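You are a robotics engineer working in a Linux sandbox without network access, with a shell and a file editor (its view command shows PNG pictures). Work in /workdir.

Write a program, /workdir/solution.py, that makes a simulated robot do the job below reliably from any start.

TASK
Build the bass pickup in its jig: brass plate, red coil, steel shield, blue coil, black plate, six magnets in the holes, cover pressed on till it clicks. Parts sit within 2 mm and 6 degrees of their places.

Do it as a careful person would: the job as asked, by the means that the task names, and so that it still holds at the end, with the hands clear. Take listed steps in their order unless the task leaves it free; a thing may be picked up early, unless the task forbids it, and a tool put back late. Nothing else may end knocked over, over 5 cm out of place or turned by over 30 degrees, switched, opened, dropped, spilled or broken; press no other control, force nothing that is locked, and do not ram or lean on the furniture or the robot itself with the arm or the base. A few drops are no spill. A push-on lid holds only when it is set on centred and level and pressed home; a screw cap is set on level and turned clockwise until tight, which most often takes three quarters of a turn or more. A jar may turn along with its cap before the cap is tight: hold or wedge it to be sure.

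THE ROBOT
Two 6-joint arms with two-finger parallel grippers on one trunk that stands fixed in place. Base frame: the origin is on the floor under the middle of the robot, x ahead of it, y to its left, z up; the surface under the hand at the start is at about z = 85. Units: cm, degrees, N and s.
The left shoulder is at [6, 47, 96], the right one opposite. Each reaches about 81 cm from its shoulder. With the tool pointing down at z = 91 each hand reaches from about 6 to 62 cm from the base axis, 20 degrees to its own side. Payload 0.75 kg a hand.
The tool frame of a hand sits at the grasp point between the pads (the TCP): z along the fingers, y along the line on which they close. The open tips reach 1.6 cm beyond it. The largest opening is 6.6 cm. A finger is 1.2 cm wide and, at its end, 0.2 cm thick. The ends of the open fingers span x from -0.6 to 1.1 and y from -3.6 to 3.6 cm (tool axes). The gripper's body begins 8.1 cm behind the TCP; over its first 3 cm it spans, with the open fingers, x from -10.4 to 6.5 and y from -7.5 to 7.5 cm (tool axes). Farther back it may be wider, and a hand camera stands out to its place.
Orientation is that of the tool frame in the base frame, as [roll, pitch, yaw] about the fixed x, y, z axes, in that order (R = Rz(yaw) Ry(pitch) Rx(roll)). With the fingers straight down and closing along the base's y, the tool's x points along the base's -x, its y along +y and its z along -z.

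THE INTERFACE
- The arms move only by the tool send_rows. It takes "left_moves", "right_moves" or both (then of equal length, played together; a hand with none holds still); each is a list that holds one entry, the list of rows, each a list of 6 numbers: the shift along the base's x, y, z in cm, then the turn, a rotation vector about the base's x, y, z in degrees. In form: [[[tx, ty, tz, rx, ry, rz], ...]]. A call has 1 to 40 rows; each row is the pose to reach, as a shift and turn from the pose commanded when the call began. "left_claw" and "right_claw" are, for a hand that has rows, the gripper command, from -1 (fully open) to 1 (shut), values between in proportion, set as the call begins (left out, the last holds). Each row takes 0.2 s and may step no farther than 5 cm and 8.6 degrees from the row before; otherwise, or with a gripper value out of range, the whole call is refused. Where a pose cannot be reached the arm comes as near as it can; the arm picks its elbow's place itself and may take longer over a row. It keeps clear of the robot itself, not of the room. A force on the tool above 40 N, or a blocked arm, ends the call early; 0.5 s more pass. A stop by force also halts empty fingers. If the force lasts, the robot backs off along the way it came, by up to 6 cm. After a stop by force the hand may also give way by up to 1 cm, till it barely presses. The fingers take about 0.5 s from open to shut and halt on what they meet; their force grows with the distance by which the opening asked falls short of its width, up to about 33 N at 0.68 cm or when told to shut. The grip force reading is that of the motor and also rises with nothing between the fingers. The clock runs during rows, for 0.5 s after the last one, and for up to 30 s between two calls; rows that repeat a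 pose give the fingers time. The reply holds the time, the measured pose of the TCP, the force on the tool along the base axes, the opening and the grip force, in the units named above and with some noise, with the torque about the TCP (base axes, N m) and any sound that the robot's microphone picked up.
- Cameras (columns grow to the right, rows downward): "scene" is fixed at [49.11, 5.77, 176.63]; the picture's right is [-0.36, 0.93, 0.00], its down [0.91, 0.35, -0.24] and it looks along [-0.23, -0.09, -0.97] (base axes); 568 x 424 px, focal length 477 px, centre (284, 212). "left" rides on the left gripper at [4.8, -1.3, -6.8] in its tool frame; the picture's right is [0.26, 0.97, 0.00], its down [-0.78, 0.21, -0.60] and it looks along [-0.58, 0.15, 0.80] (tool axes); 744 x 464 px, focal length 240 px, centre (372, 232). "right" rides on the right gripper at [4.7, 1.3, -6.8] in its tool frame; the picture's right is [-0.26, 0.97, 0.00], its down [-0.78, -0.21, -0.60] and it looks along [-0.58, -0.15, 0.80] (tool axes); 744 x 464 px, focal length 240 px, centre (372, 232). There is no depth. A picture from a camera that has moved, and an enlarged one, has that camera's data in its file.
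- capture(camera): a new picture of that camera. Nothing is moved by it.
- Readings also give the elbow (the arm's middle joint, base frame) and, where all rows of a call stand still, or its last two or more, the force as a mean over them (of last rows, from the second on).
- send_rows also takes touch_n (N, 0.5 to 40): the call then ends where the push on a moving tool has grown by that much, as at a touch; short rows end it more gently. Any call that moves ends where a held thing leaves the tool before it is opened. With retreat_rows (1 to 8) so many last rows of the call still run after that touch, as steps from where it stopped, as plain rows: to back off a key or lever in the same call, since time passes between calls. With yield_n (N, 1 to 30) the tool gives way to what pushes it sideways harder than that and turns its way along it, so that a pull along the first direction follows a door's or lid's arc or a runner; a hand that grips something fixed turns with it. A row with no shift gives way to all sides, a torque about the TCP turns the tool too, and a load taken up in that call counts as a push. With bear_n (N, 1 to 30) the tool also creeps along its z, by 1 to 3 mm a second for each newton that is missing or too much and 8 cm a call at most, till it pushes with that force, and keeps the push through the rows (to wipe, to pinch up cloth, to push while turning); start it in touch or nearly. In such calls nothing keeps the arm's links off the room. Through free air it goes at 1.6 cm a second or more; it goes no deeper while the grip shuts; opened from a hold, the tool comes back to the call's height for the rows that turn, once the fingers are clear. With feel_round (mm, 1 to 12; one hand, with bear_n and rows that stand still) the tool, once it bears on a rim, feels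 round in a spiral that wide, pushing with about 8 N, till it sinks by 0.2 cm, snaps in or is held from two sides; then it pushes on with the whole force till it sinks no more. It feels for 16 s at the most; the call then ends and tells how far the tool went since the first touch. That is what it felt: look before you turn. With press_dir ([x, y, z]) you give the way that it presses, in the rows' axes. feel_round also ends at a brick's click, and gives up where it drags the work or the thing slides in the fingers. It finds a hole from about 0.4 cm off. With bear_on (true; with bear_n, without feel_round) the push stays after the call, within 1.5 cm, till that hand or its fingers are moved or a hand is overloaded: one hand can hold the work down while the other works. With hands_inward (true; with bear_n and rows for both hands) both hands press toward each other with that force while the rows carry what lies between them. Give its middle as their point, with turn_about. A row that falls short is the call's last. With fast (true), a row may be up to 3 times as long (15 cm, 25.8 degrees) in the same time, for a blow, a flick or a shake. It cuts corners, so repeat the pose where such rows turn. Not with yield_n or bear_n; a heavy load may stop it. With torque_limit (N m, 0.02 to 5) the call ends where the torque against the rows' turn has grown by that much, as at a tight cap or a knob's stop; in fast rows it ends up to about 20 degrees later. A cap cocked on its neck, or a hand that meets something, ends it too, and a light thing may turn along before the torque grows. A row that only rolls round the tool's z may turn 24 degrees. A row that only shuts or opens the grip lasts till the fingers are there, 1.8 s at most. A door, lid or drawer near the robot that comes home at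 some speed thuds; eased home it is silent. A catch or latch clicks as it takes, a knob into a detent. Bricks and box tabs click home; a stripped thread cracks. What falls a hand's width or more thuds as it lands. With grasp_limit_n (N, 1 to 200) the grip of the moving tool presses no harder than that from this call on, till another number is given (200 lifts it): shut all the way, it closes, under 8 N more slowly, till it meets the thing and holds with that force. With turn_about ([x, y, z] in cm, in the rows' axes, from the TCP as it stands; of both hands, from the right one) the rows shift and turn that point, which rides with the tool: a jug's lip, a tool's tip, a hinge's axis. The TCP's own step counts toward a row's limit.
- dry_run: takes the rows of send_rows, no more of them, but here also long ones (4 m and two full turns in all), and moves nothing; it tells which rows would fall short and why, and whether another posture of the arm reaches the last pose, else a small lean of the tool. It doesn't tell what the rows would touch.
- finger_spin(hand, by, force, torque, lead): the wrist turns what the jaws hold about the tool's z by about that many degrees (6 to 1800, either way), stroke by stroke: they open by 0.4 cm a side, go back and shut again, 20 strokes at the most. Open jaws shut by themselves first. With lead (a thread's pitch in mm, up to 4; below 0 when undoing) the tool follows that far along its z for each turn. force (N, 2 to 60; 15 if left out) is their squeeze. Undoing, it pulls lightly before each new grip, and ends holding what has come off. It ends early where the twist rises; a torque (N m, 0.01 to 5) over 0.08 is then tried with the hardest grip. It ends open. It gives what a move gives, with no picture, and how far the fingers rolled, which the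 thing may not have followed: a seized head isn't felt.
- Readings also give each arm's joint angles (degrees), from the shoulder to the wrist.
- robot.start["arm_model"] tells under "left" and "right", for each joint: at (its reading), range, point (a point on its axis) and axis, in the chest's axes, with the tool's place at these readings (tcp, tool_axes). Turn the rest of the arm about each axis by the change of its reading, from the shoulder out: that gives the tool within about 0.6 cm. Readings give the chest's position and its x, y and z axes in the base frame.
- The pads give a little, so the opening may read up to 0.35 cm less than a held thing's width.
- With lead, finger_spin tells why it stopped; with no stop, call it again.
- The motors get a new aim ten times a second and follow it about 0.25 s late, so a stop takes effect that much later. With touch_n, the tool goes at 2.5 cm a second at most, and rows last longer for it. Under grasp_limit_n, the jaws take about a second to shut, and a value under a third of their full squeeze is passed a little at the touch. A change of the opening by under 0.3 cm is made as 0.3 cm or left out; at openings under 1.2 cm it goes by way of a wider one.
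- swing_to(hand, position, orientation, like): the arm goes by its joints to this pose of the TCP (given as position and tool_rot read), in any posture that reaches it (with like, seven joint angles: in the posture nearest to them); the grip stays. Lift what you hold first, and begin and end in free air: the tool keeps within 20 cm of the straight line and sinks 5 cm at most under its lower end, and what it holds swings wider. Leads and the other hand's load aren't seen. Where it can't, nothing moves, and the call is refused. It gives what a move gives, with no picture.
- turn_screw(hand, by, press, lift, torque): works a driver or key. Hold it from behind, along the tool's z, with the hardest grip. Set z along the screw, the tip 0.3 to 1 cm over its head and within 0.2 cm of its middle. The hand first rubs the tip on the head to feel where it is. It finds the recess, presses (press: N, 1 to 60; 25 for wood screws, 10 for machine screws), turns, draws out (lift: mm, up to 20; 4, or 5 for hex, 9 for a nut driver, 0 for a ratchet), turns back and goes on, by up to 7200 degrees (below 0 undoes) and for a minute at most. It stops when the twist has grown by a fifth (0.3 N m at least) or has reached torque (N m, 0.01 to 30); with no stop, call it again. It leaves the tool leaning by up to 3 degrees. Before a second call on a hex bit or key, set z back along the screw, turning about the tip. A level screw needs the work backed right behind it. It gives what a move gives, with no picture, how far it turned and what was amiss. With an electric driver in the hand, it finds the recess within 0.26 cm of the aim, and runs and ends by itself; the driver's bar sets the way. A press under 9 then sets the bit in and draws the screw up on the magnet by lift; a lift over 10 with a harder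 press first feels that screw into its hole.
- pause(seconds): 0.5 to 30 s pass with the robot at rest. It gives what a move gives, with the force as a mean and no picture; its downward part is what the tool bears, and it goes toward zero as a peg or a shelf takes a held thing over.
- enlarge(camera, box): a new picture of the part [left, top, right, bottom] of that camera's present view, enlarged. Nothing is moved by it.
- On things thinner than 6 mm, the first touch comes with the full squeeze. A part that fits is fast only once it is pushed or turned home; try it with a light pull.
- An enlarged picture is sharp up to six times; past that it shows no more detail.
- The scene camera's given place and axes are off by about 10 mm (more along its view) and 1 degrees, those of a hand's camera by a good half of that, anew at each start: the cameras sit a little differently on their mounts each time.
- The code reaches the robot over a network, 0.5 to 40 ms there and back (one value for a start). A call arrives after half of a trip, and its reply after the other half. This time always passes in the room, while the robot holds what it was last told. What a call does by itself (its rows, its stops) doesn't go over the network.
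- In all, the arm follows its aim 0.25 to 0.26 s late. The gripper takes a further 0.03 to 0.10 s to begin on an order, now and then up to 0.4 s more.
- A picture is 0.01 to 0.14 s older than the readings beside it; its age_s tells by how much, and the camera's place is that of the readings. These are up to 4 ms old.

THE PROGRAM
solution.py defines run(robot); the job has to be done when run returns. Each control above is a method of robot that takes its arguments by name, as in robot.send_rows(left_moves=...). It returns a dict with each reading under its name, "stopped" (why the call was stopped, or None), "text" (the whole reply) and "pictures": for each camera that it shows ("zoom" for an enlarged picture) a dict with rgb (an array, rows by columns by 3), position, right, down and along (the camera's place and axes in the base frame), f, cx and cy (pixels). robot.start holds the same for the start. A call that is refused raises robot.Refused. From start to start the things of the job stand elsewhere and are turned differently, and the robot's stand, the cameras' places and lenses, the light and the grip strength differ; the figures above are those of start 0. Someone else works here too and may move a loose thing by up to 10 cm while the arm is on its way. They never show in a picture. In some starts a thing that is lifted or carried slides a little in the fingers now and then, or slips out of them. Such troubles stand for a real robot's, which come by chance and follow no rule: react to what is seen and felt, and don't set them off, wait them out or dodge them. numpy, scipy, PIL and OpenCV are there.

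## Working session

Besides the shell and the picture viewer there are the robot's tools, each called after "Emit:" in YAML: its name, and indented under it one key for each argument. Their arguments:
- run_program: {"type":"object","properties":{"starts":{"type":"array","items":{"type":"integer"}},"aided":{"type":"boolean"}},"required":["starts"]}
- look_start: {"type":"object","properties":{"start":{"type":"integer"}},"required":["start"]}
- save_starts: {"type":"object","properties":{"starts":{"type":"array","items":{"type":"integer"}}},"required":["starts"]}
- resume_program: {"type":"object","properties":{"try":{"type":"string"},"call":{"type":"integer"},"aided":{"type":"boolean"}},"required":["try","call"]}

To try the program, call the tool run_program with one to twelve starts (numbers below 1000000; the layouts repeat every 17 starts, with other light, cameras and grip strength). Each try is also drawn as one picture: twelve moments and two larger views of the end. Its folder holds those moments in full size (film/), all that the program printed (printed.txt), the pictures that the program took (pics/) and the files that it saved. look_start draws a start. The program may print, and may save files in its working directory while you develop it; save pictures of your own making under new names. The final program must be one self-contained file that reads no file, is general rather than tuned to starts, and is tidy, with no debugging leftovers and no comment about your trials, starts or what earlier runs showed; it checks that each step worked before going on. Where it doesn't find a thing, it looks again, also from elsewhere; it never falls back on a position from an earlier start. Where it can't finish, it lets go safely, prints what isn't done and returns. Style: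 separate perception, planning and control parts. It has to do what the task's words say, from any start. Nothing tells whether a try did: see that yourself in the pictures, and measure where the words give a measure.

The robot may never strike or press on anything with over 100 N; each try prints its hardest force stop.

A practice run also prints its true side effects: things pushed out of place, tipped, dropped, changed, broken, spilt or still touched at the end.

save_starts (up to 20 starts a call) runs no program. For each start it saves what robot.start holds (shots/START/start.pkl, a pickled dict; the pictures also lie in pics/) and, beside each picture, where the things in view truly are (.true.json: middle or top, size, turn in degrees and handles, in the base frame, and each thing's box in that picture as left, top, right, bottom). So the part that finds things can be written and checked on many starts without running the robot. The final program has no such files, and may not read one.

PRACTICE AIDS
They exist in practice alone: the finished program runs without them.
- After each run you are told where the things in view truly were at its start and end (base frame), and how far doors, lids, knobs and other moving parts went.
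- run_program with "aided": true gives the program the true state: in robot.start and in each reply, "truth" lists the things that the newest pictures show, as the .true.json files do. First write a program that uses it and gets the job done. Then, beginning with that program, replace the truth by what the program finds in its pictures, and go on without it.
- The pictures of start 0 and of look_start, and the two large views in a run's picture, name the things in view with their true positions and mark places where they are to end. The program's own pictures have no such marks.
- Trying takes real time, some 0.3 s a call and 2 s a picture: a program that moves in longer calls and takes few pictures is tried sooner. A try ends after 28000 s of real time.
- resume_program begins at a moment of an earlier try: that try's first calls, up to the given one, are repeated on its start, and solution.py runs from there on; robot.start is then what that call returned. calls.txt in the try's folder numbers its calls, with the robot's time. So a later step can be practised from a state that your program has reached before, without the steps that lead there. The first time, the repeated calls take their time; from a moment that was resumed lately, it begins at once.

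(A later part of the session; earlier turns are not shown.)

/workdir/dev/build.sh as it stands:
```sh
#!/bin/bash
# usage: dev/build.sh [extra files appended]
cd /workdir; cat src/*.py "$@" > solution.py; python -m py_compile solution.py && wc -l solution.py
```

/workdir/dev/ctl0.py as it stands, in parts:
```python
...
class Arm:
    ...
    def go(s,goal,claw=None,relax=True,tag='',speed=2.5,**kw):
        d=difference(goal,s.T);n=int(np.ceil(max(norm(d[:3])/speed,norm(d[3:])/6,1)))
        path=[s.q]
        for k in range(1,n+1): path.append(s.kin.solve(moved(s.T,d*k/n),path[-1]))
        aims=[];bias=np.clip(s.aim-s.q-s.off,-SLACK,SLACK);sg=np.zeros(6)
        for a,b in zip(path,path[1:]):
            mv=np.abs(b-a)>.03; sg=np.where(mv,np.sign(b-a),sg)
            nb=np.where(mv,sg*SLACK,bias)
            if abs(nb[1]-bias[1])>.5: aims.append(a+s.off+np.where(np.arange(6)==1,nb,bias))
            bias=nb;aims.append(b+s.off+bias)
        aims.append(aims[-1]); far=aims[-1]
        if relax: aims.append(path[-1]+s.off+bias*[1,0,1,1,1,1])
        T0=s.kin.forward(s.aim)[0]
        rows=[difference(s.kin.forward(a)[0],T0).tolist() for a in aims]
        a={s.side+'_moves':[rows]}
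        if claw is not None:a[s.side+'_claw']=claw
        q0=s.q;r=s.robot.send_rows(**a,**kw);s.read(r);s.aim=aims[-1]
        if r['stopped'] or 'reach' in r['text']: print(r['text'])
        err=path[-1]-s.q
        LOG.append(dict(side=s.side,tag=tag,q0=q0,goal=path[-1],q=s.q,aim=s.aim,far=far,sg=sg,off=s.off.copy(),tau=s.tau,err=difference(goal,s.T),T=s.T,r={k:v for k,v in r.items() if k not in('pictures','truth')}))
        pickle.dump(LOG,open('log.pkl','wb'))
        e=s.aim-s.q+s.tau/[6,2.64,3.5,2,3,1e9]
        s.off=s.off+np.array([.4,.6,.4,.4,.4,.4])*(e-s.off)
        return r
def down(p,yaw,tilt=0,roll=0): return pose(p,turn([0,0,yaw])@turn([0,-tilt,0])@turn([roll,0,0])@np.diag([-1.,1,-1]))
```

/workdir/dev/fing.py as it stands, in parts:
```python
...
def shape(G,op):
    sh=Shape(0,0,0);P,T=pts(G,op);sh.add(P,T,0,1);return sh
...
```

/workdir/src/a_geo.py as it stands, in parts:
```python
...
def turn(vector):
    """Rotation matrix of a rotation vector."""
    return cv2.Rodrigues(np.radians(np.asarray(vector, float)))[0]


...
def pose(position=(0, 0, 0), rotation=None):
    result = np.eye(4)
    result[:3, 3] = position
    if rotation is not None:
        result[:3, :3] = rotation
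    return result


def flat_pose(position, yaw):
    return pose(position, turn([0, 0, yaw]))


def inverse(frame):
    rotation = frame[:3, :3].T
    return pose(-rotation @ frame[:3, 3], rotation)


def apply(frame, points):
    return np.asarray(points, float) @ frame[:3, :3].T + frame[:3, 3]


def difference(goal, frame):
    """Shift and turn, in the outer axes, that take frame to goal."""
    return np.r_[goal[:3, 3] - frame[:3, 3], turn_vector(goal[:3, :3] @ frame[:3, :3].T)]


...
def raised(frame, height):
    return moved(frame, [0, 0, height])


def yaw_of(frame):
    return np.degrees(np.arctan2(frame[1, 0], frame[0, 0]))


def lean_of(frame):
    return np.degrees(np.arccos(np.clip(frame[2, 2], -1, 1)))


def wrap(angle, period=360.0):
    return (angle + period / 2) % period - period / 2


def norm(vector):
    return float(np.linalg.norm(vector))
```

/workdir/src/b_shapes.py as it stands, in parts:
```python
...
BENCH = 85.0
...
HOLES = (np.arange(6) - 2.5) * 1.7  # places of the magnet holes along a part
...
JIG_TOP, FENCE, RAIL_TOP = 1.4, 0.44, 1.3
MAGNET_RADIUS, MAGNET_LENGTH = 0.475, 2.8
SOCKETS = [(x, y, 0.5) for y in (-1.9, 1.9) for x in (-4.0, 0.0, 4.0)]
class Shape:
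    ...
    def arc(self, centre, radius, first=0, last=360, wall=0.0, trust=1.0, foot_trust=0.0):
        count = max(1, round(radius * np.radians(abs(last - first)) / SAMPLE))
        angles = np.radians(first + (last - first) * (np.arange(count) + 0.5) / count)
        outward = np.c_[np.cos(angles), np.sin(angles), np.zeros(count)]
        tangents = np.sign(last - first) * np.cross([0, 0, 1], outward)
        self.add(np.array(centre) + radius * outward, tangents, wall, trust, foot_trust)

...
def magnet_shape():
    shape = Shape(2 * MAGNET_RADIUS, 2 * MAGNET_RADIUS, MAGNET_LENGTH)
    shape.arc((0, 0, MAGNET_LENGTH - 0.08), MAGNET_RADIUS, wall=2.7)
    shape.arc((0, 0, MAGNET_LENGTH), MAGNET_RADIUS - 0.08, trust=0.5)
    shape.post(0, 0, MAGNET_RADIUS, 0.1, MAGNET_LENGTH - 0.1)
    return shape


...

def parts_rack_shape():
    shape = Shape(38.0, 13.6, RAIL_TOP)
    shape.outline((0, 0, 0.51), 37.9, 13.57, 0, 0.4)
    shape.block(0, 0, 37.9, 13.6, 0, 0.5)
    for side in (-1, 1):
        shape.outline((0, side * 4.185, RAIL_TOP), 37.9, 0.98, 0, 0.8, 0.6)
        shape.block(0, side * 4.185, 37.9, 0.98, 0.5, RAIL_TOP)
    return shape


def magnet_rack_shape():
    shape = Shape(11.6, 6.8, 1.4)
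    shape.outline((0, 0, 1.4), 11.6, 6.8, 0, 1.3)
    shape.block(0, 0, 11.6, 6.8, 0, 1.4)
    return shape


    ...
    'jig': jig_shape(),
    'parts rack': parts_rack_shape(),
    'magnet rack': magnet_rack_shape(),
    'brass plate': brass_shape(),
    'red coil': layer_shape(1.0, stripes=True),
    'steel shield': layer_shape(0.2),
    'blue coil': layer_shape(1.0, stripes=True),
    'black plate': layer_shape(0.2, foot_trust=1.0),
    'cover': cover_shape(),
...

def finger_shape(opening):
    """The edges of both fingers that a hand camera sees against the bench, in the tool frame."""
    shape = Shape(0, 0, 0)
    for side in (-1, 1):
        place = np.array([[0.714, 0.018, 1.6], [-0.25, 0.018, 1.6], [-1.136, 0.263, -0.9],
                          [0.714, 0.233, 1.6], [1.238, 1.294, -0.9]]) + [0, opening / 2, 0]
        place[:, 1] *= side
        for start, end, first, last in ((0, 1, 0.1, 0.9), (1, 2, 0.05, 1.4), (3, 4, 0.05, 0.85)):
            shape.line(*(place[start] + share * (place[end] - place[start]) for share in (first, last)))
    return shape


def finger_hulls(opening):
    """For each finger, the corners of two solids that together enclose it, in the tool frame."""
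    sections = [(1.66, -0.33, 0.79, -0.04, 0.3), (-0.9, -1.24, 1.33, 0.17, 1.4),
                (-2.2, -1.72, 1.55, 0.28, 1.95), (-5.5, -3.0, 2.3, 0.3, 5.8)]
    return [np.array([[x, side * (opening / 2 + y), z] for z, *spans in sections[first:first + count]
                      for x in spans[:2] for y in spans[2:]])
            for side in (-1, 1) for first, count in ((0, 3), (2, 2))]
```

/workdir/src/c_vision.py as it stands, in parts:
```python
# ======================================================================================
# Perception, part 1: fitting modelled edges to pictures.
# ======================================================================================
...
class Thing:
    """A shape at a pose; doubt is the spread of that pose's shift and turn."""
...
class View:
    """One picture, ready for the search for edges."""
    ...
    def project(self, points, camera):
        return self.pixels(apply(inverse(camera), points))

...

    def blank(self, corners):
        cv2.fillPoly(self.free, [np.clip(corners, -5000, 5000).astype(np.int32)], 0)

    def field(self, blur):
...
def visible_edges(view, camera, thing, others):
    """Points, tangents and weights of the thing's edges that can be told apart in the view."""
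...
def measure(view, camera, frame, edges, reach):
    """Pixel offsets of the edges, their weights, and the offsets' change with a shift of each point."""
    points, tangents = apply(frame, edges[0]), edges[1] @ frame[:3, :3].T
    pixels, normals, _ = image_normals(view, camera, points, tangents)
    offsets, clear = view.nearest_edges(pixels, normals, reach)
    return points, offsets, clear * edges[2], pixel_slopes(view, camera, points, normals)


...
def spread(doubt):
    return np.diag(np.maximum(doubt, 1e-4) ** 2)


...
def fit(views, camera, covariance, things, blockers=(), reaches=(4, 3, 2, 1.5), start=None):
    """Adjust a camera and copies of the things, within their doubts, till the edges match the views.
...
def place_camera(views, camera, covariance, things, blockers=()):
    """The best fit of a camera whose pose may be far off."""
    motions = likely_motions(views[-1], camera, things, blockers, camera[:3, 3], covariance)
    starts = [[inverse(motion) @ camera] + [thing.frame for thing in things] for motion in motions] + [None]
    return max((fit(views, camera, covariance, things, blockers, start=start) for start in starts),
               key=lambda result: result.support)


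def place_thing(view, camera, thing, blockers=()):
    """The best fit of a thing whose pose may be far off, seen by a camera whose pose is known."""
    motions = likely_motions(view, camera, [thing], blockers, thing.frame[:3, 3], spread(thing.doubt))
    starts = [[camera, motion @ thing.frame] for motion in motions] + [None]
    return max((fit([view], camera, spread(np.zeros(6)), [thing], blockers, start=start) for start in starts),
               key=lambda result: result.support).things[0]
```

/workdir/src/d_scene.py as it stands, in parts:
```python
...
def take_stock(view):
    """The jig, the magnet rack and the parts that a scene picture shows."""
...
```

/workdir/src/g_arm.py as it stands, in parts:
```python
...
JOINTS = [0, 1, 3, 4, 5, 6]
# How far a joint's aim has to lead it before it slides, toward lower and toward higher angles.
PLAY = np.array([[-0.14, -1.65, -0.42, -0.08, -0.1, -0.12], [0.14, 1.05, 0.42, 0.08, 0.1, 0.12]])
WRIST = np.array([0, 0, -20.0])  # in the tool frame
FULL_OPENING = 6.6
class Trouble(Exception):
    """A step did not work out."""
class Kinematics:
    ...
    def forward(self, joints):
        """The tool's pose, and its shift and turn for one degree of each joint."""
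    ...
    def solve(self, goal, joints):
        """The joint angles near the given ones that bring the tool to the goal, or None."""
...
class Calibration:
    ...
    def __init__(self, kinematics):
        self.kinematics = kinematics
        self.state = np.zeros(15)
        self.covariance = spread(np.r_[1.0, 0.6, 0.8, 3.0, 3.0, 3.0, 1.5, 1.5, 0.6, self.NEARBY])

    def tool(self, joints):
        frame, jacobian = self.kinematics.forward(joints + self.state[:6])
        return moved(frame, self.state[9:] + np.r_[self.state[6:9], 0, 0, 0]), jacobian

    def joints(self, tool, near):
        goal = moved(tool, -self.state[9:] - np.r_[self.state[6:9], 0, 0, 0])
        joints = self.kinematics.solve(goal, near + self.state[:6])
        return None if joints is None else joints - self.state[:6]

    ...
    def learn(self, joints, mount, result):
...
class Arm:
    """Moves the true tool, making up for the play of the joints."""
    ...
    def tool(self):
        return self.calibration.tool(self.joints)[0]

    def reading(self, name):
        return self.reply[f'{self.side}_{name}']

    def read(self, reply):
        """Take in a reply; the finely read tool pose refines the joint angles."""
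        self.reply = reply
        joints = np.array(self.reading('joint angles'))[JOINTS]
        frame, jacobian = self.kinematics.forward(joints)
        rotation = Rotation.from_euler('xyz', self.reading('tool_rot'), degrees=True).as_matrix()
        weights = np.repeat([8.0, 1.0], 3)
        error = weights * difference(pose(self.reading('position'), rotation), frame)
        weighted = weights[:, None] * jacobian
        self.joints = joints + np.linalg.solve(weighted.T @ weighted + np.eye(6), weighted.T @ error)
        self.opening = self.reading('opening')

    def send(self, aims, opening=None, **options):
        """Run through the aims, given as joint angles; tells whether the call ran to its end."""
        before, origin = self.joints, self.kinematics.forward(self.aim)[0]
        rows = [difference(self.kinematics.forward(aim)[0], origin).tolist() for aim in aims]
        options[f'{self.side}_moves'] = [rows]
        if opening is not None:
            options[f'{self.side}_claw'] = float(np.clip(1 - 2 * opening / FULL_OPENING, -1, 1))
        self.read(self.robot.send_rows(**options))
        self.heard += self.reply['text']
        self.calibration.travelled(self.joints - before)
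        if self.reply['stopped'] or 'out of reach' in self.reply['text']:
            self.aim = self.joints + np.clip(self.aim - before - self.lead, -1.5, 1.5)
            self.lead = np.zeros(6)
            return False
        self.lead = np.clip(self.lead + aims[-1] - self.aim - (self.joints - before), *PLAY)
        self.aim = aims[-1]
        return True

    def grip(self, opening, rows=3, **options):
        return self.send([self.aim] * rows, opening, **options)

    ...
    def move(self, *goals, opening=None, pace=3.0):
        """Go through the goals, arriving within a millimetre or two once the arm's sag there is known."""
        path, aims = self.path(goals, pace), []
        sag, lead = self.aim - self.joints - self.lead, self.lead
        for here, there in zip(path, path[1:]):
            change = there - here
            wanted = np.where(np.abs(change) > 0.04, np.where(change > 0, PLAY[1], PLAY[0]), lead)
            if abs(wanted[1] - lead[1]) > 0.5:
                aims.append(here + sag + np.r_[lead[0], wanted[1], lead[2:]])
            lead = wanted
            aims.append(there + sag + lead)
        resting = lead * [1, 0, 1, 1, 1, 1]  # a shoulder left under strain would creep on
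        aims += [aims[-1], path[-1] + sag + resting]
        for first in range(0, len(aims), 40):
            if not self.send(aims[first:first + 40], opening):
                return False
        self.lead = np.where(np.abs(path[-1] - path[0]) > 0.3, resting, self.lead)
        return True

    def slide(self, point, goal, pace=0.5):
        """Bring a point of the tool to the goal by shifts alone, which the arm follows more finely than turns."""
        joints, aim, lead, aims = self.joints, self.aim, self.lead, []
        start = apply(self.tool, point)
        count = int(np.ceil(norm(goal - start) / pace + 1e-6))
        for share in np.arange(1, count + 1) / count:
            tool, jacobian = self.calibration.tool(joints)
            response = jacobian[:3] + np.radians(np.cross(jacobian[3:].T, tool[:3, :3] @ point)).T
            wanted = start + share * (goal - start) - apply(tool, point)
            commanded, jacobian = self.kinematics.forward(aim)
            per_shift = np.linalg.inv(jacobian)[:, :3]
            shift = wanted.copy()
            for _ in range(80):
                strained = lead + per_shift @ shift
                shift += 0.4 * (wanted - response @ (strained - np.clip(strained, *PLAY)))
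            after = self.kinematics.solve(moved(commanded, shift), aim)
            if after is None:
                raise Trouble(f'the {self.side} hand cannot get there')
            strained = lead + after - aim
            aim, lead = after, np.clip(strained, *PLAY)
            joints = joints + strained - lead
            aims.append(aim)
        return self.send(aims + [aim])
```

View /workdir/dev/a.png

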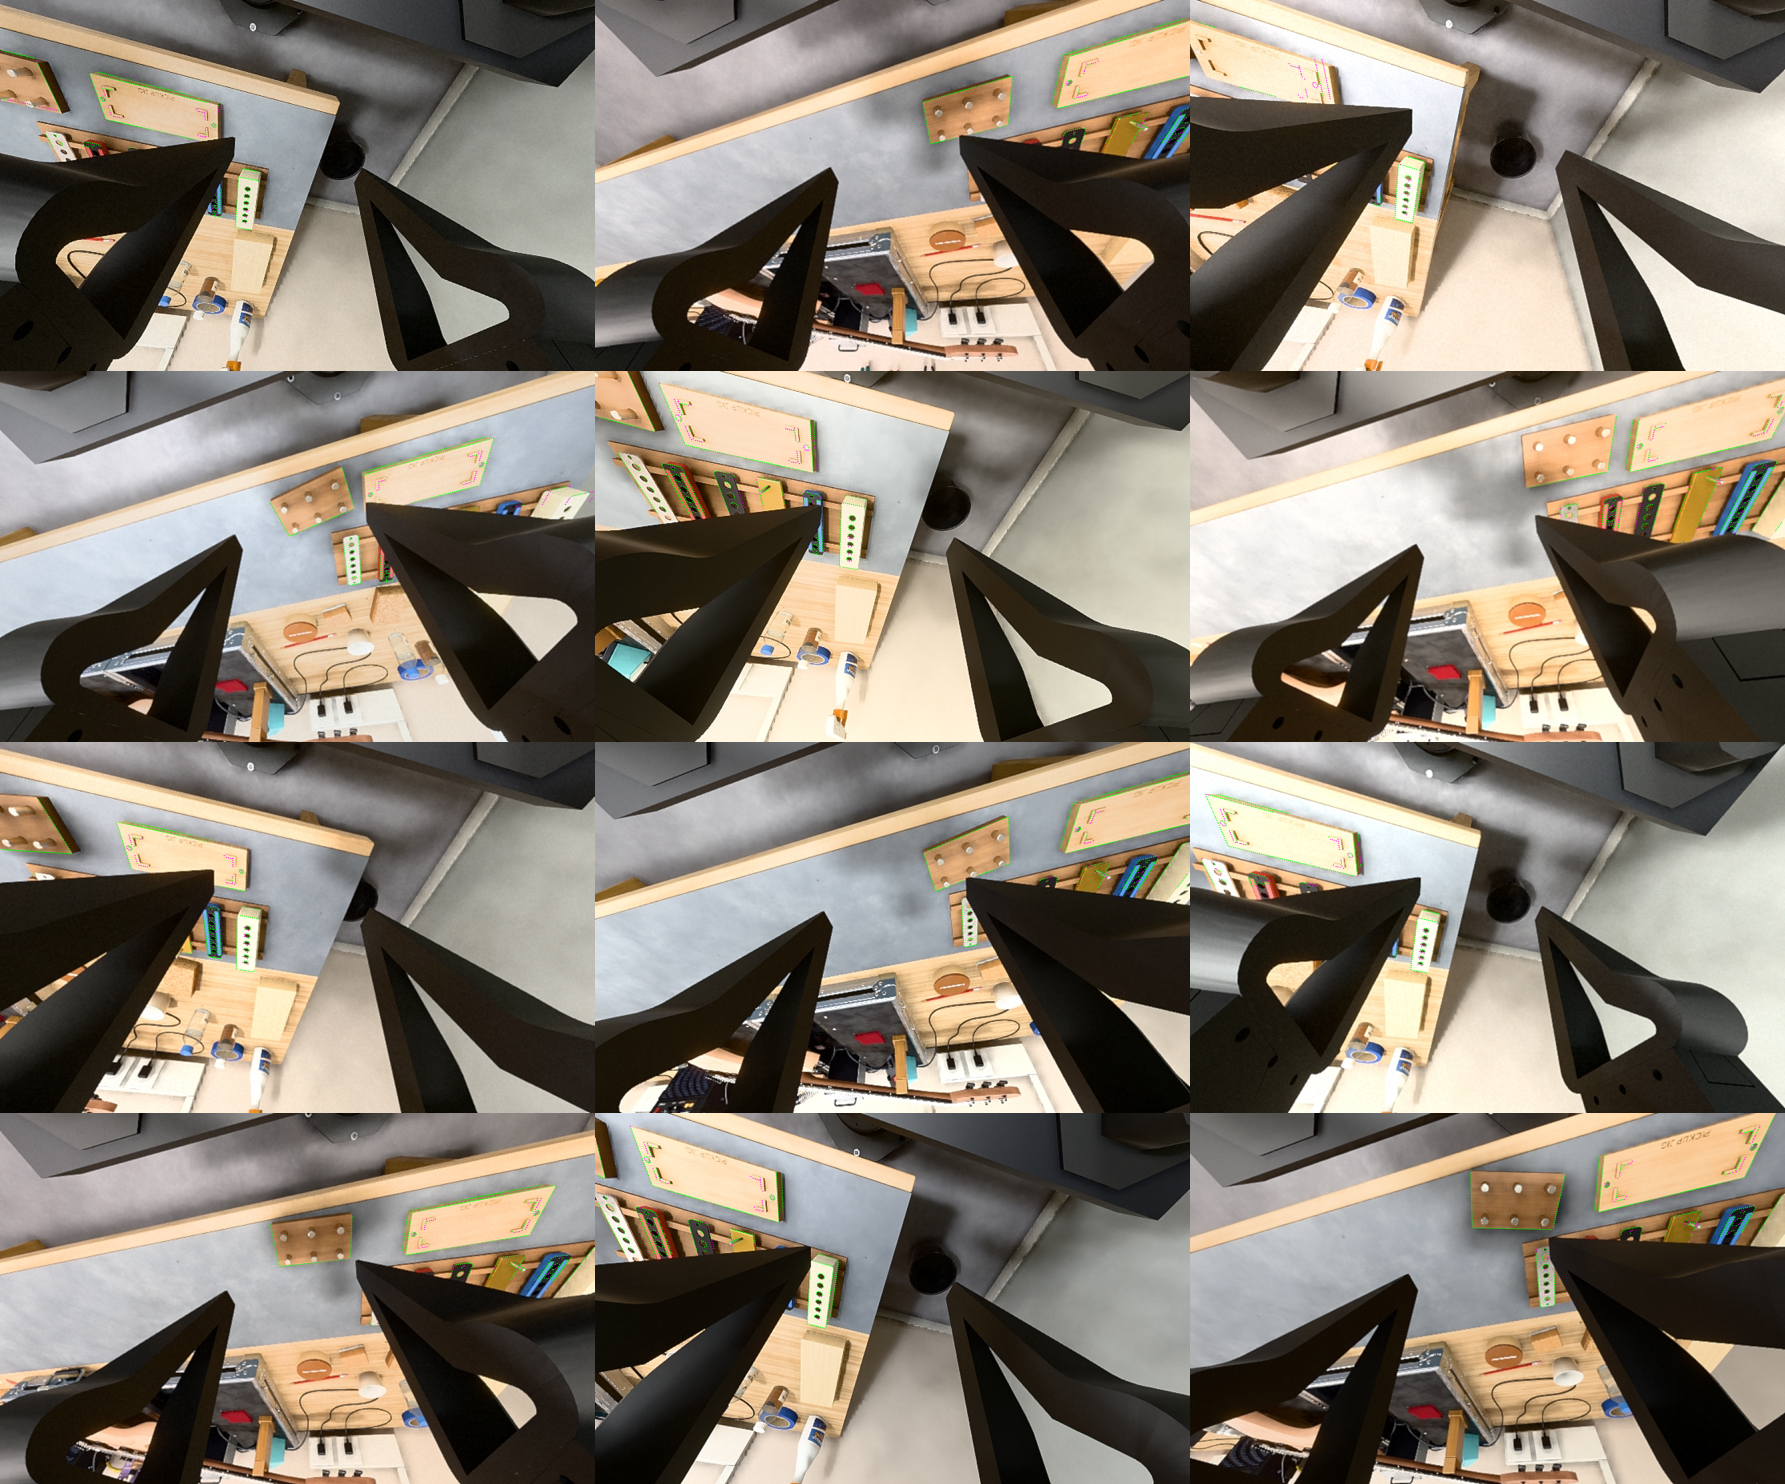

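```bash
cd /workdir && python3 - <<'E'
s=open('src/c_vision.py').read()
s=s.replace('''    def blank(self, corners):
        cv2.fillPoly(self.free, [np.clip(corners, -5000, 5000).astype(np.int32)], 0)
''','''    def blank(self, corners, camera):
        """Leave out what lies behind the solid with these corners."""
        pixels = np.clip(self.project(corners, camera), -5000, 5000)
        cv2.fillPoly(self.free, [cv2.convexHull(pixels.astype(np.int32))], 0)
        self.fields = {}
''')
open('src/c_vision.py','w').write(s)
s=open('src/b_shapes.py').read()
s=s.replace("""    shape.arc((0, 0, MAGNET_LENGTH), MAGNET_RADIUS - 0.08, trust=0.5)
""","""    shape.arc((0, 0, MAGNET_LENGTH), MAGNET_RADIUS - 0.08, trust=0.5)
    shape.arc((0, 0, MAGNET_LENGTH - 0.08), MAGNET_RADIUS, wall=MAGNET_LENGTH - 0.16, trust=0, foot_trust=1.0)
""")
s=s.replace("    'parts rack': parts_rack_shape(),\n","")
s=s[:s.index("def parts_rack_shape")]+s[s.index("def magnet_rack_shape"):]
s=s.replace("}\n\n\n\ndef finger","}\n\n\ndef finger")
open('src/b_shapes.py','w').write(s)
s=open('src/g_arm.py').read()
s=s.replace("PLAY = np.array([[-0.14, -1.65, -0.42, -0.08, -0.1, -0.12], [0.14, 1.05, 0.42, 0.08, 0.1, 0.12]])","PLAY = np.array([[-0.15, -1.45, -0.33, -0.1, -0.13, -0.18], [0.15, 0.9, 0.33, 0.1, 0.13, 0.18]])")
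s=s.replace("1.0, 0.6, 0.8, 3.0, 3.0, 3.0, 1.5, 1.5, 0.6,","1.5, 0.6, 0.8, 3.0, 3.0, 3.0, 2.2, 2.2, 0.6,")
old=s[s.index("    def read(self, reply):"):s.index("    def send(")]
s=s.replace(old,'''    def read(self, reply):
        self.reply = reply
        self.opening = self.reading('opening')
        self.joints = np.array(self.reading('joint angles'))[JOINTS]
        rotation = Rotation.from_euler('xyz', self.reading('tool_rot'), degrees=True).as_matrix()
        self.refine(pose(self.reading('position'), rotation))

    def refine(self, read_pose):
        """Fit the joint angles to the tool pose, which is read more finely than they are."""
        self.read_pose = read_pose
        frame, jacobian = self.kinematics.forward(self.joints)
        weights = np.repeat([8.0, 1.0], 3)
        weighted, error = weights[:, None] * jacobian, weights * difference(read_pose, frame)
        self.joints = self.joints + np.linalg.solve(weighted.T @ weighted + 0.3 * np.eye(6), weighted.T @ error)

''')
old=s[s.index("        self.lead = np.clip(self.lead + aims[-1]"):s.index("    def grip(")]
s=s.replace(old,'''        pushed, slid = aims[-1] - self.aim, self.joints - before
        self.lead = np.clip(self.lead + pushed - slid * ((np.abs(slid) < 0.1) | (slid * pushed < 0)), *PLAY)
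        self.aim = aims[-1]
        return True

''')
old=s[s.index("        resting = lead * [1, 0"):s.index("    def slide(")]
s=s.replace(old,'''        aims.append(aims[-1])
        for first in range(0, len(aims), 40):
            if not self.send(aims[first:first + 40], opening):
                return False
        self.lead = lead
        return True

''')
open('src/g_arm.py','w').write(s)
E
cat > src/e_eye.py <<'E'


# ======================================================================================
# Perception, part 3: a hand's camera, which tells where the hand is and what it holds.
# ======================================================================================

AT_REST = np.array([0.05, 0.05, 0, 0, 0, 0.25])     # least doubt of a thing that lies on something
ROUGH = np.array([0.5, 0.5, 0, 0, 0, 2.5])          # doubt of a thing found from afar
HELD = np.array([0.02, 0.02, 0.02, 0.2, 0.2, 0.1])  # least doubt of a held thing, in the tool's axes
GRASPED = np.array([0.15, 0.08, 0.1, 1.5, 2.0, 1.0])
SLID = np.array([0.5, 0.1, 0.4, 2.5, 6.0, 1.5])
KNOWN = spread(np.zeros(6))


def block_corners(thing):
    return [apply(thing.frame, np.array(np.meshgrid(*np.array(block).T)).reshape(3, -1).T * [1.01, 1.05, 1])
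            for block in thing.shape.blocks]


class Eye:
    def __init__(self, robot, arm):
        self.robot, self.arm = robot, arm
        self.views = [View(robot.start['pictures'][arm.side])]
        self.given = inverse(arm.read_pose) @ self.views[0].camera
        self.mount = self.given
        self.held = None  # a thing whose pose is given in the tool frame
        self.view = None

    @property
    def camera(self):
        return self.arm.tool @ self.mount

    def capture(self):
        self.view = View(self.robot.capture(camera=self.arm.side)['pictures'][self.arm.side])
        self.arm.refine(self.view.camera @ inverse(self.given))
        return self.view

    def find_mount(self):
        """Work out from the fingers in the views so far how the camera truly sits on the hand."""
        fingers = [Thing('fingers', np.eye(4), shape=finger_shape(self.arm.opening))]
        orders = [self.views[first:] + self.views[:first] for first in range(len(self.views))]
        best = max((place_camera(views, self.given, spread(np.full(6, 0.5)), fingers) for views in orders),
                   key=lambda result: result.support)
        self.mount = best.camera
        return best.support > 0.75

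    def follow_held(self, view):
        held = self.held
        best = place_thing(view, self.mount, held)
        if best.support < 0.75:
            slid = place_thing(view, self.mount, Thing(held.name, held.frame, SLID))
            best = slid if slid.support > best.support + 0.1 else best
        held.seen, held.support = best.seen, best.support
        if best.support > 0.45:
            held.frame, held.doubt = best.frame, np.maximum(best.doubt, HELD)
        for corners in block_corners(held):
            view.blank(corners, self.mount)

    def look(self, things, focus=()):
        """Correct the hand's pose and those of the things from a new picture; tells whether it made sense."""
        view = self.capture()
        for corners in finger_hulls(self.arm.opening):
            view.blank(corners, self.mount)
        if self.held:
            self.follow_held(view)
        camera, covariance, _ = self.arm.calibration.camera(self.arm.joints, self.mount)
        for thing in things:
            thing.seen = thing.support = 0.0
        near = [thing for thing in things if norm(thing.frame[:2, 3] - camera[:2, 3]) < 30]
        if not near:
            return False
        result = place_camera([view], camera, covariance, near)
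        start = [result.camera] + [thing.frame for thing in result.things]
        for number, (thing, found) in enumerate(zip(near, result.things)):
            if found.seen > 30 and (thing in focus or found.support < 0.7 and thing.doubt.max() > 1):
                again = place_thing(view, result.camera, thing, [other for other in result.things if other is not found])
                if again.support > found.support:
                    start[number + 1] = again.frame
        result = fit([view], camera, covariance, near, reaches=(3, 2, 1.5), start=start)
        for thing, found in zip(near, result.things):
            thing.seen, thing.support = found.seen, found.support
        if result.support < 0.45 or result.score < 120:
            return False
        self.arm.calibration.learn(self.arm.joints, self.mount, result)
        for thing, found in zip(near, result.things):
            if found.support > 0.5 and found.seen > 30:
                thing.frame = found.frame
                thing.doubt = np.minimum(thing.doubt, np.maximum(found.doubt, AT_REST))
        return True
E
cat > src/f_plan.py <<'E'


# ======================================================================================
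# Planning: how to hold each thing so that one arm can both take it and set it down.
# ======================================================================================

COMFORTABLE, FARTHEST = 56.0, 58.8  # distances of the wrist from the shoulder
WRIST = np.array([0, 0, -20.0])     # in the tool frame
TIP = np.array([0.23, 0, 1.6])      # the middle of the fingertips, in the tool frame
TIP_HALF_WIDTH = 0.48


@dataclass
class Handling:
    """Heights of a thing's underside above its seat, and where the fingertips take it."""
    level: float      # of the seat above the jig's top
    entry: float      # where it meets the fences, the pins or the holes
    release: float    # where it is let go
    tips: float       # of the fingertips above its underside
    leeway: float     # how far it may be off sideways as it enters


HANDLING = {
    'brass plate': Handling(0.0, FENCE, 0.08, -0.05, 0.035),
    'red coil': Handling(0.3, 2.6, 0.1, 0.25, 0.06),
    'steel shield': Handling(1.3, 1.6, 0.25, -0.15, 0.06),
    'blue coil': Handling(1.5, 1.4, 0.1, 0.25, 0.06),
    'black plate': Handling(2.5, 0.4, 0.2, -0.12, 0.045),
    'magnet': Handling(0.3, 2.4, 0.75, 2.1, 0.045),
    'cover': Handling(0.3, 2.5, 0.3, 1.3, 0.05),
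}


@dataclass
class Grip:
    side: str
    hold: np.ndarray  # the tool's pose in the thing's frame
    take_yaw: float   # the thing looks the same turned by these, where it lies and where it goes
    seat_yaw: float
    cost: float


def pointing_down(position, yaw=0.0, tilt=0.0):
    """A tool pose with the fingers down, their tips swung by the tilt toward the yaw's direction."""
    return pose(position, turn([0, 0, yaw]) @ turn([0, -tilt, 0]) @ np.diag([-1.0, 1, -1]))


def tips_at(position, yaw=0.0, tilt=0.0):
    """The same, with the fingertips' lowest corner at the position's height."""
    return raised(pointing_down(position, yaw, tilt), TIP_HALF_WIDTH * np.sin(np.radians(tilt))) @ pose(-TIP)


def spun(frame, yaw):
    return frame @ flat_pose((0, 0, 0), yaw)


def outward_yaw(frame, shoulder, round_thing):
    """The turn that leaves a thing looking the same and its x pointing most nearly away from the shoulder."""
    away = frame[:2, 3] - shoulder[:2]
    yaw = wrap(np.degrees(np.arctan2(away[1], away[0])) - yaw_of(frame))
    return yaw if round_thing else 180.0 * (abs(yaw) > 90)


def stretch(tool, shoulder):
    return norm(apply(raised(tool, 2.0), WRIST) - shoulder)


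def plan_grip(thing, seat, shoulders):
    """The arm and the least tilted hold that reach both the thing and its seat."""
    magnet, grips = thing.name == 'magnet', []
    for side, shoulder in shoulders.items():
        yaws = [outward_yaw(frame, shoulder, magnet) for frame in (thing.frame, seat)]
        for tilt in range(10 * magnet, 41, 2):
            for back in [0.0] if magnet else [1.5, 2.0, 2.5]:
                hold = tips_at([-back, 0, HANDLING[thing.name].tips], 0, tilt)
                reach = max(stretch(spun(frame, yaw) @ hold, shoulder) for frame, yaw in zip((thing.frame, seat), yaws))
                if reach < FARTHEST:
                    cost = tilt + max(0, tilt - 30) + 4 * back + 8 * max(0.0, reach - COMFORTABLE) + 0.1 * reach
                    grips.append(Grip(side, hold, *yaws, cost))
    return min(grips, key=lambda grip: grip.cost, default=None)
E
sed -i '/^WRIST = np.array/d' src/g_arm.py
cat > src/h_job.py <<'E'


# ======================================================================================
# The job.
# ======================================================================================

LAYERS = ('brass plate', 'red coil', 'steel shield', 'blue coil', 'black plate')
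CRUISE = BENCH + 7.5  # nothing on the way reaches up to this height


class Job:
    def __init__(self, robot):
        self.robot = robot
        self.arms = {side: Arm(robot, side) for side in ('left', 'right')}
        self.eyes = {side: Eye(robot, arm) for side, arm in self.arms.items()}
        self.shoulders = {side: arm.kinematics.shoulder for side, arm in self.arms.items()}
        self.side = None  # the hand that is over the bench
        self.parts, self.magnets, self.things = {}, [], []

    @property
    def arm(self):
        return self.arms[self.side]

    @property
    def eye(self):
        return self.eyes[self.side]

    def look(self, *focus):
        return self.eye.look(self.things, focus)

    def parking(self, side, out=42):
        return pointing_down([27, np.sign(self.shoulders[side][1]) * out, BENCH + 21])

    def use(self, side):
        """Leave the room over the bench to this hand, or to none."""
        if self.side not in (None, side):
            self.travel(self.parking(self.side), opening=FULL_OPENING)
        self.side = side

    def travel(self, goal, opening=None):
        """Go up, across and down."""
        start = self.arm.tool
        below = apply(self.eye.held.frame, [0, 0, 0]) if self.eye.held else TIP
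        over = [raised(frame, max(0.0, CRUISE - apply(frame, below)[2])) for frame in (start, goal)]
        self.arm.move(*over, goal, opening=opening)

    def prepare(self):
        for side, arm in self.arms.items():
            eye = self.eyes[side]
            for out in (24, 33, 42):
                arm.move(self.parking(side, out))
                eye.views.append(eye.capture())
            if not eye.find_mount():
                raise Trouble(f'the {side} camera does not show its fingers')
        self.parts = take_stock(View(self.robot.capture(camera='scene')['pictures']['scene']))
        for thing in self.parts.values():
            thing.doubt = ROUGH
        rack = self.parts['magnet rack']
        self.magnets = [Thing('magnet', rack.frame @ pose(socket), ROUGH * [1, 1, 0, 0, 0, 0]) for socket in SOCKETS]
        self.things = list(self.parts.values()) + self.magnets
        jig = self.parts['jig']
        for side in self.arms:
            self.use(side)
            aside = np.sign(self.shoulders[side][1]) * 4
            for offset, height in (((0, aside), 17), ((4, aside), 12)):
                self.travel(pointing_down([*(jig.frame[:2, 3] + offset), BENCH + height], 0, 10))
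                if not self.look(jig):
                    raise Trouble('lost')
            jig.doubt = np.zeros(6)

    def settle(self, local, goal, leeway, turn_leeway=99.0, depth_leeway=0.15, tries=6):
        """Steer a frame that rides on the tool to the goal, by the readings."""
        arm = self.arm
        for _ in range(tries):
            error = difference(goal, arm.tool @ local)
            if norm(error[:2]) < leeway and abs(error[2]) < depth_leeway and norm(error[3:] * [0.6, 0.6, 1]) < turn_leeway:
                return True
            target = raised(goal, -error[2]) if 0 < error[2] < depth_leeway else goal
            if norm(error[3:] * [0.6, 0.6, 1]) > turn_leeway:
                arm.move(target @ inverse(local), pace=1.0)
            else:
                arm.slide(local[:3, 3], target[:3, 3])
        return False

    def take(self, thing, grip):
        arm, eye = self.arm, self.eye
        width, height = thing.shape.size[1], thing.shape.size[2]
        thing.frame = spun(thing.frame, grip.take_yaw)
        clear = max(0.4, thing.shape.blocks[0][1][2] - HANDLING[thing.name].tips)
        local = inverse(grip.hold)
        self.travel(raised(thing.frame @ grip.hold, clear + 5.5), opening=FULL_OPENING)
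        self.look(thing)
        arm.move(raised(thing.frame @ grip.hold, clear + 2.5), opening=width + 1.6)
        self.look(thing)
        self.settle(local, raised(thing.frame, clear + 1.2), 0.3, 1.0, 0.5, tries=3)
        self.settle(local, raised(thing.frame, clear + 0.3), 0.15, depth_leeway=0.3, tries=3)
        self.look(thing)
        self.settle(local, raised(thing.frame, 0.15), 0.15, tries=3)
        self.settle(local, thing.frame, 0.15, depth_leeway=0.04)
        arm.grip(0, rows=4)
        self.things.remove(thing)
        eye.held = Thing(thing.name, inverse(arm.tool) @ thing.frame, GRASPED)
        arm.slide(TIP, apply(arm.tool, TIP) + [0, 0, 2.0])

    def put(self, thing, seat_of, grip):
        arm, eye, held = self.arm, self.eye, self.eye.held
        handling = HANDLING[thing.name]

        def goal(height):
            return raised(spun(seat_of(), grip.seat_yaw), height)

        self.travel(goal(handling.entry + 4.0) @ inverse(held.frame))
        self.look()
        arm.move(goal(handling.entry + 2.0) @ inverse(held.frame))
        self.look()
        self.settle(held.frame, goal(handling.entry + 1.2), 0.2, 0.5, 0.5)
        self.settle(held.frame, goal(handling.entry + 0.4), 0.1, depth_leeway=0.2)
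        self.look()
        self.settle(held.frame, goal(handling.entry + 0.15), handling.leeway, depth_leeway=0.1, tries=8)
        for height in np.linspace(handling.entry - 0.25, handling.release, int(np.ceil((handling.entry - handling.release) / 0.6)) + 1):
            arm.slide(held.frame[:3, 3], goal(height)[:3, 3])
        self.settle(held.frame, goal(handling.release), 0.3, depth_leeway=0.08, tries=2)
        self.look()
        arm.grip(thing.shape.size[1] + 0.7)
        eye.held = None
        thing.frame, thing.doubt = goal(0), np.array([0.1, 0.1, 0.2, 1.0, 1.0, 0.5])
        self.things.append(thing)
        arm.slide(TIP, apply(arm.tool, TIP) + [0, 0, 2.0])
        arm.move(raised(arm.tool, 2.5), opening=FULL_OPENING)
        self.look(thing)
        thing.frame = flat_pose([*thing.frame[:2, 3], goal(0)[2, 3]], yaw_of(thing.frame))
        thing.doubt = AT_REST

    def transfer(self, thing, seat_of):
        grip = plan_grip(thing, seat_of(), self.shoulders)
        self.use(grip.side)
        self.take(thing, grip)
        self.put(thing, seat_of, grip)

    def seat(self, name, along=0.0):
        if name == 'brass plate':
            return raised(self.parts['jig'].frame, JIG_TOP)
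        base = self.parts['black plate' if name == 'magnet' else 'brass plate']
        frame = base.frame @ pose([along, 0, 0])
        return raised(frame, BENCH + JIG_TOP + HANDLING[name].level - frame[2, 3])

    def build(self):
        self.prepare()
        for name in LAYERS:
            self.transfer(self.parts[name], lambda: self.seat(name))
        for magnet, along in zip(self.magnets, HOLES):
            self.transfer(magnet, lambda: self.seat('magnet', along))
        self.transfer(self.parts['cover'], lambda: self.seat('cover'))
        self.use(None)


def run(robot):
    Job(robot).build()
E
cat > dev/hooks.py <<'E'


# ---- dev hooks ----
import pickle,os
np.set_printoptions(precision=2,suppress=True,linewidth=220)
LOG=[];NL=[0];TRUTH=[None];KEEP=True
def _draw(view,camera,things,im=None,s=2):
    if im is None: im=cv2.resize(view.rgb,None,fx=s,fy=s,interpolation=cv2.INTER_CUBIC)
    for t in things:
        e=visible_edges(view,camera,t,list(things))
        if not len(e[0]): continue
        pts,off,w,_=measure(view,camera,t.frame,e,2)
        for p,o,ww in zip(view.project(pts,camera),off,w/e[2]):
            cv2.circle(im,(int((p[0]*s-.5)*16),int((p[1]*s-.5)*16)),12,(0,255,0) if abs(o)<1 and ww>.3 else (255,0,255),-1,cv2.LINE_AA,4)
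    return im
_look=Eye.look
def look(self,things,focus=(),**k):
    pre=dict(things=[(t.name,t.frame,t.doubt) for t in things],focus=[things.index(f) for f in focus if f in things],held=self.held and (self.held.name,self.held.frame,self.held.doubt),state=self.arm.calibration.state.copy(),cov=self.arm.calibration.covariance.copy(),mount=self.mount,given=self.given,side=self.arm.side,opening=self.arm.opening)
    st=self.arm.calibration.state.copy()
    ok=_look(self,things,focus,**k);NL[0]+=1
    a=self.arm;now=a.tool;s2=a.calibration.state;a.calibration.state=st;was=a.tool;a.calibration.state=s2
    s='  L%d %s ok=%d d=%s'%(NL[0],a.side[0],ok,difference(now,was))
    s+=' '+' '.join('%s:%d/%d'%(t.name[:3],t.seen,100*t.support) for t in things if t.seen>100 and(t.support<.6 or t.name=='jig') or t in focus)
    if self.held:s+=' held %d/%d %s'%(self.held.seen,100*self.held.support,difference(self.held.frame,pre['held'][1]))
    for t in focus:
        if t in things:s+=' moved %s'%difference(t.frame,pre['things'][things.index(t)][1])
    print(s)
    v=self.view
    if KEEP:
        pre.update(q=a.joints,n=NL[0],png=cv2.imencode('.png',v.rgb)[1],camera=v.camera,f=v.focal,c=v.centre,post=[(t.name,t.frame) for t in things],postheld=self.held and self.held.frame,tool=a.tool,truth=TRUTH[0])
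        pickle.dump(pre,open('look%03d.pkl'%NL[0],'wb'))
    return ok
Eye.look=look
_send=Arm.send
def send(self,aims,opening=None,**o):
    b=(self.aim.copy(),self.joints.copy(),self.lead.copy());r=_send(self,aims,opening,**o)
    LOG.append(dict(side=self.side,before=b,aims=np.array(aims),q=self.joints,lead=self.lead,f=self.reading('force'),m=self.reading('torque'),t=self.reply['time'],text=self.reply['text']))
    if not r or o or 'click' in self.reply['text'] or 'thud' in self.reply['text']:print('  !!',o,self.reply['stopped'],'|'.join(l for l in self.reply['text'].split('\n') if not l.startswith(('left_','right_','chest','time'))))
    if opening==0:print('  shut: opening %.2f force %.1f'%(self.opening,self.reading('grasp_force')))
    return r
Arm.send=send
_settle=Job.settle
def settle(self,local,goal,*a,**k):
    n=len(LOG);e0=difference(goal,self.arm.tool@local);r=_settle(self,local,goal,*a,**k)
    print('  settle',a,'n=%d'%(len(LOG)-n),r,e0,'->',difference(goal,self.arm.tool@local));return r
Job.settle=settle
def _wrap(name):
    f=getattr(Job,name)
    def g(self,*a,**k):
        print('==',name,*[x.name if isinstance(x,Thing) else '%s tilt %.0f'%(x.side,180-lean_of(x.hold)) if isinstance(x,Grip) else '' for x in a],'call',len(LOG)+NL[0],'t=%d'%max(x.reply['time'] for x in self.arms.values()));return f(self,*a,**k)
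    setattr(Job,name,g)
for n in ('take','put'):_wrap(n)
class Proxy:
    def __init__(s,r):s.r=r;s.start=r.start;s.Refused=r.Refused
    def __getattr__(s,n):
        def f(**k):
            o=getattr(s.r,n)(**k)
            if n=='capture':TRUTH[0]=o.get('truth')
            return o
        return f
_run=run
def run(robot):
    try:_run(Proxy(robot))
    finally:pickle.dump(LOG,open('log.pkl','wb'))
E
cat > dev/only.py <<'E'
def build(self):
    self.prepare()
    for name in LAYERS[:2]:
        self.transfer(self.parts[name], lambda: self.seat(name))
    self.use(None)
Job.build=build
E
dev/build.sh dev/hooks.py dev/only.py
```

```text
1258 solution.py
```

Emit:
run_program:
  starts: [0]
  aided: true

```text
start 0: the program ran to its end; ended at 144 s after 106 calls; force stops 0; side effects: none; picture: runs/012_start0/film.png
truly, at the start (base frame, cm): brass plate middle [48.1, 5.5, 87.7], turned 1.0 degrees; red coil middle [48.2, -7.3, 86.8], turned 1.0 degrees; steel shield middle [48.3, -13.5, 86.4], turned 1.0 degrees; blue coil middle [48.1, 11.9, 86.8], turned 1.0 degrees; black plate middle [48.2, -1.1, 86.4], turned 1.0 degrees; pole magnet middle [33.2, -12.6, 86.9], turned -90.0 degrees; pole magnet middle [33.2, -16.6, 86.9], turned -90.0 degrees; pole magnet middle [33.2, -20.6, 86.9], turned -90.0 degrees; pole magnet middle [37.0, -12.6, 86.9], turned -90.0 degrees; pole magnet middle [37.0, -16.6, 86.9], turned -90.0 degrees; pole magnet middle [37.0, -20.6, 86.9], turned -90.0 degrees; pickup cover middle [48.0, 18.5, 87.6], turned 1.0 degrees; magnet rack middle [35.1, -16.6, 85.7], turned -90.0 degrees; pickup parts rack middle [48.1, 2.3, 85.6], turned -89.0 degrees; sanding block middle [63.0, -1.0, 86.5], turned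 -10.0 degrees; felt buffing block middle [63.0, -13.0, 86.5], turned -78.0 degrees
truly, at the end (base frame, cm): brass plate middle [34.5, 4.4, 88.1], turned -90.0 degrees; red coil middle [34.6, 4.4, 87.6], turned 90.0 degrees; steel shield middle [48.3, -13.5, 86.4], turned 1.0 degrees; blue coil middle [48.1, 11.9, 86.8], turned 1.0 degrees; black plate middle [48.2, -1.1, 86.4], turned 1.0 degrees; pole magnet middle [33.2, -12.6, 86.9], turned -90.0 degrees; pole magnet middle [33.2, -16.6, 86.9], turned -90.0 degrees; pole magnet middle [33.2, -20.6, 86.9], turned -90.0 degrees; pole magnet middle [37.0, -12.6, 86.9], turned -90.0 degrees; pole magnet middle [37.0, -16.6, 86.9], turned -90.0 degrees; pole magnet middle [37.0, -20.6, 86.9], turned -90.0 degrees; pickup cover middle [48.0, 18.5, 87.6], turned 1.0 degrees; magnet rack middle [35.1, -16.6, 85.7], turned -90.0 degrees
0.04] -> [ 0.01  0.1  -0.04  0.26  0.51 -0.02]
  L10 l ok=1 d=[ 0.03 -0.01  0.01 -0.02  0.01 -0.04] jig:683/88 held 932/81 [ 0.   -0.01  0.    0.06  0.05  0.01]
  settle (0.035,) n=3 True [ 0.09 -0.06 -0.25  0.04  0.35  0.09] -> [-0.02  0.02  0.02 -0.19  0.12 -0.1 ]
  settle (0.3,) n=2 False [-0.11  0.07 -0.28  0.22  0.47 -0.18] -> [-0.13  0.08 -0.26  0.8   0.86 -0.26]
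  L11 l ok=1 d=[-0.02 -0.01 -0.    0.02  0.02 -0.04] jig:775/84 held 920/85 [-0.   -0.01  0.01  0.92  1.31  0.01]
  L12 l ok=1 d=[ 0.03 -0.03 -0.03 -0.01 -0.13  0.01] jig:869/87 bra:680/77 moved [ 0.04  0.05 -0.   -0.15  0.16  0.58]
== take red coil right tilt 10 call 52 t=87
  L13 r ok=1 d=[ 0.13 -0.01  0.12 -0.17 -0.11  0.06] red:1390/86 moved [-0.01  0.   -0.    0.    0.    0.1 ]
  L14 r ok=1 d=[-0.    0.01 -0.   -0.01 -0.12  0.07] red:1567/88 moved [-0.   -0.    0.    0.    0.   -0.01]
  settle (0.3, 1.0, 0.5) n=1 True [ 0.06  0.04 -0.83  0.33  0.12 -0.11] -> [ 0.03 -0.06 -0.07 -0.22  0.51 -0.11]
  settle (0.15,) n=2 True [ 0.03 -0.06 -0.97 -0.22  0.51 -0.11] -> [ 0.05 -0.03  0.25 -0.66  0.83 -0.24]
  L15 r ok=1 d=[ 0.02 -0.03  0.02  0.11 -0.07  0.  ] red:1707/89 moved [-0.    0.    0.    0.    0.    0.04]
  settle (0.15,) n=2 True [ 0.03 -0.   -0.67 -0.8   0.88 -0.22] -> [-0.07 -0.06 -0.12 -1.29  1.22 -0.16]
  settle (0.15,) n=6 False [-0.07 -0.06 -0.27 -1.29  1.22 -0.16] -> [-0.06 -0.06 -0.1  -1.31  1.26 -0.13]
  shut: opening 2.58 force 32.3
== put red coil  right tilt 10 call 70 t=109
  L16 r ok=1 d=[ 0.02 -0.2  -0.05 -0.8  -0.23 -0.25] jig:299/97 bra:285/57 held 1612/84 [ 0.01  0.02  0.05 -0.02  0.23  0.06]
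  L17 r ok=1 d=[ 0.03 -0.12 -0.05 -0.03 -0.03  0.11] jig:333/89 held 1580/87 [ 0.    0.   -0.01 -0.05 -0.02 -0.  ]
  settle (0.2, 0.5, 0.5) n=3 True [ 0.2   0.09 -0.31  0.08 -0.27 -0.33] -> [-0.07  0.03 -0.49 -0.18  0.42 -0.3 ]
  settle (0.1,) n=2 True [-0.07  0.03 -1.29 -0.18  0.42 -0.3 ] -> [-0.05 -0.03 -0.06 -0.45  0.66 -0.44]
  L18 r ok=1 d=[ 0.02 -0.02  0.03 -0.01 -0.07 -0.05] jig:331/92 held 1577/87 [ 0.    0.   -0.   -0.03 -0.02 -0.  ]
  settle (0.06,) n=5 True [-0.04 -0.17 -0.36 -0.64  0.76 -0.48] -> [-0.03 -0.03 -0.05 -0.14  0.35 -0.35]
  settle (0.3,) n=2 False [ 0.02  0.01 -0.37 -0.83  0.57 -0.62] -> [-0.02 -0.1  -0.28 -1.11  0.64 -0.53]
  L19 r ok=1 d=[ 0.06 -0.13  0.02 -0.09 -0.06 -0.01] jig:542/90 held 1580/85 [-0.01  0.   -0.01 -0.   -0.29  0.06]
  L20 r ok=1 d=[-0.06  0.01 -0.08 -0.04 -0.02  0.04] jig:660/93 red:1457/84 moved [-0.03  0.02  0.4   1.62  0.27 -0.04]
```

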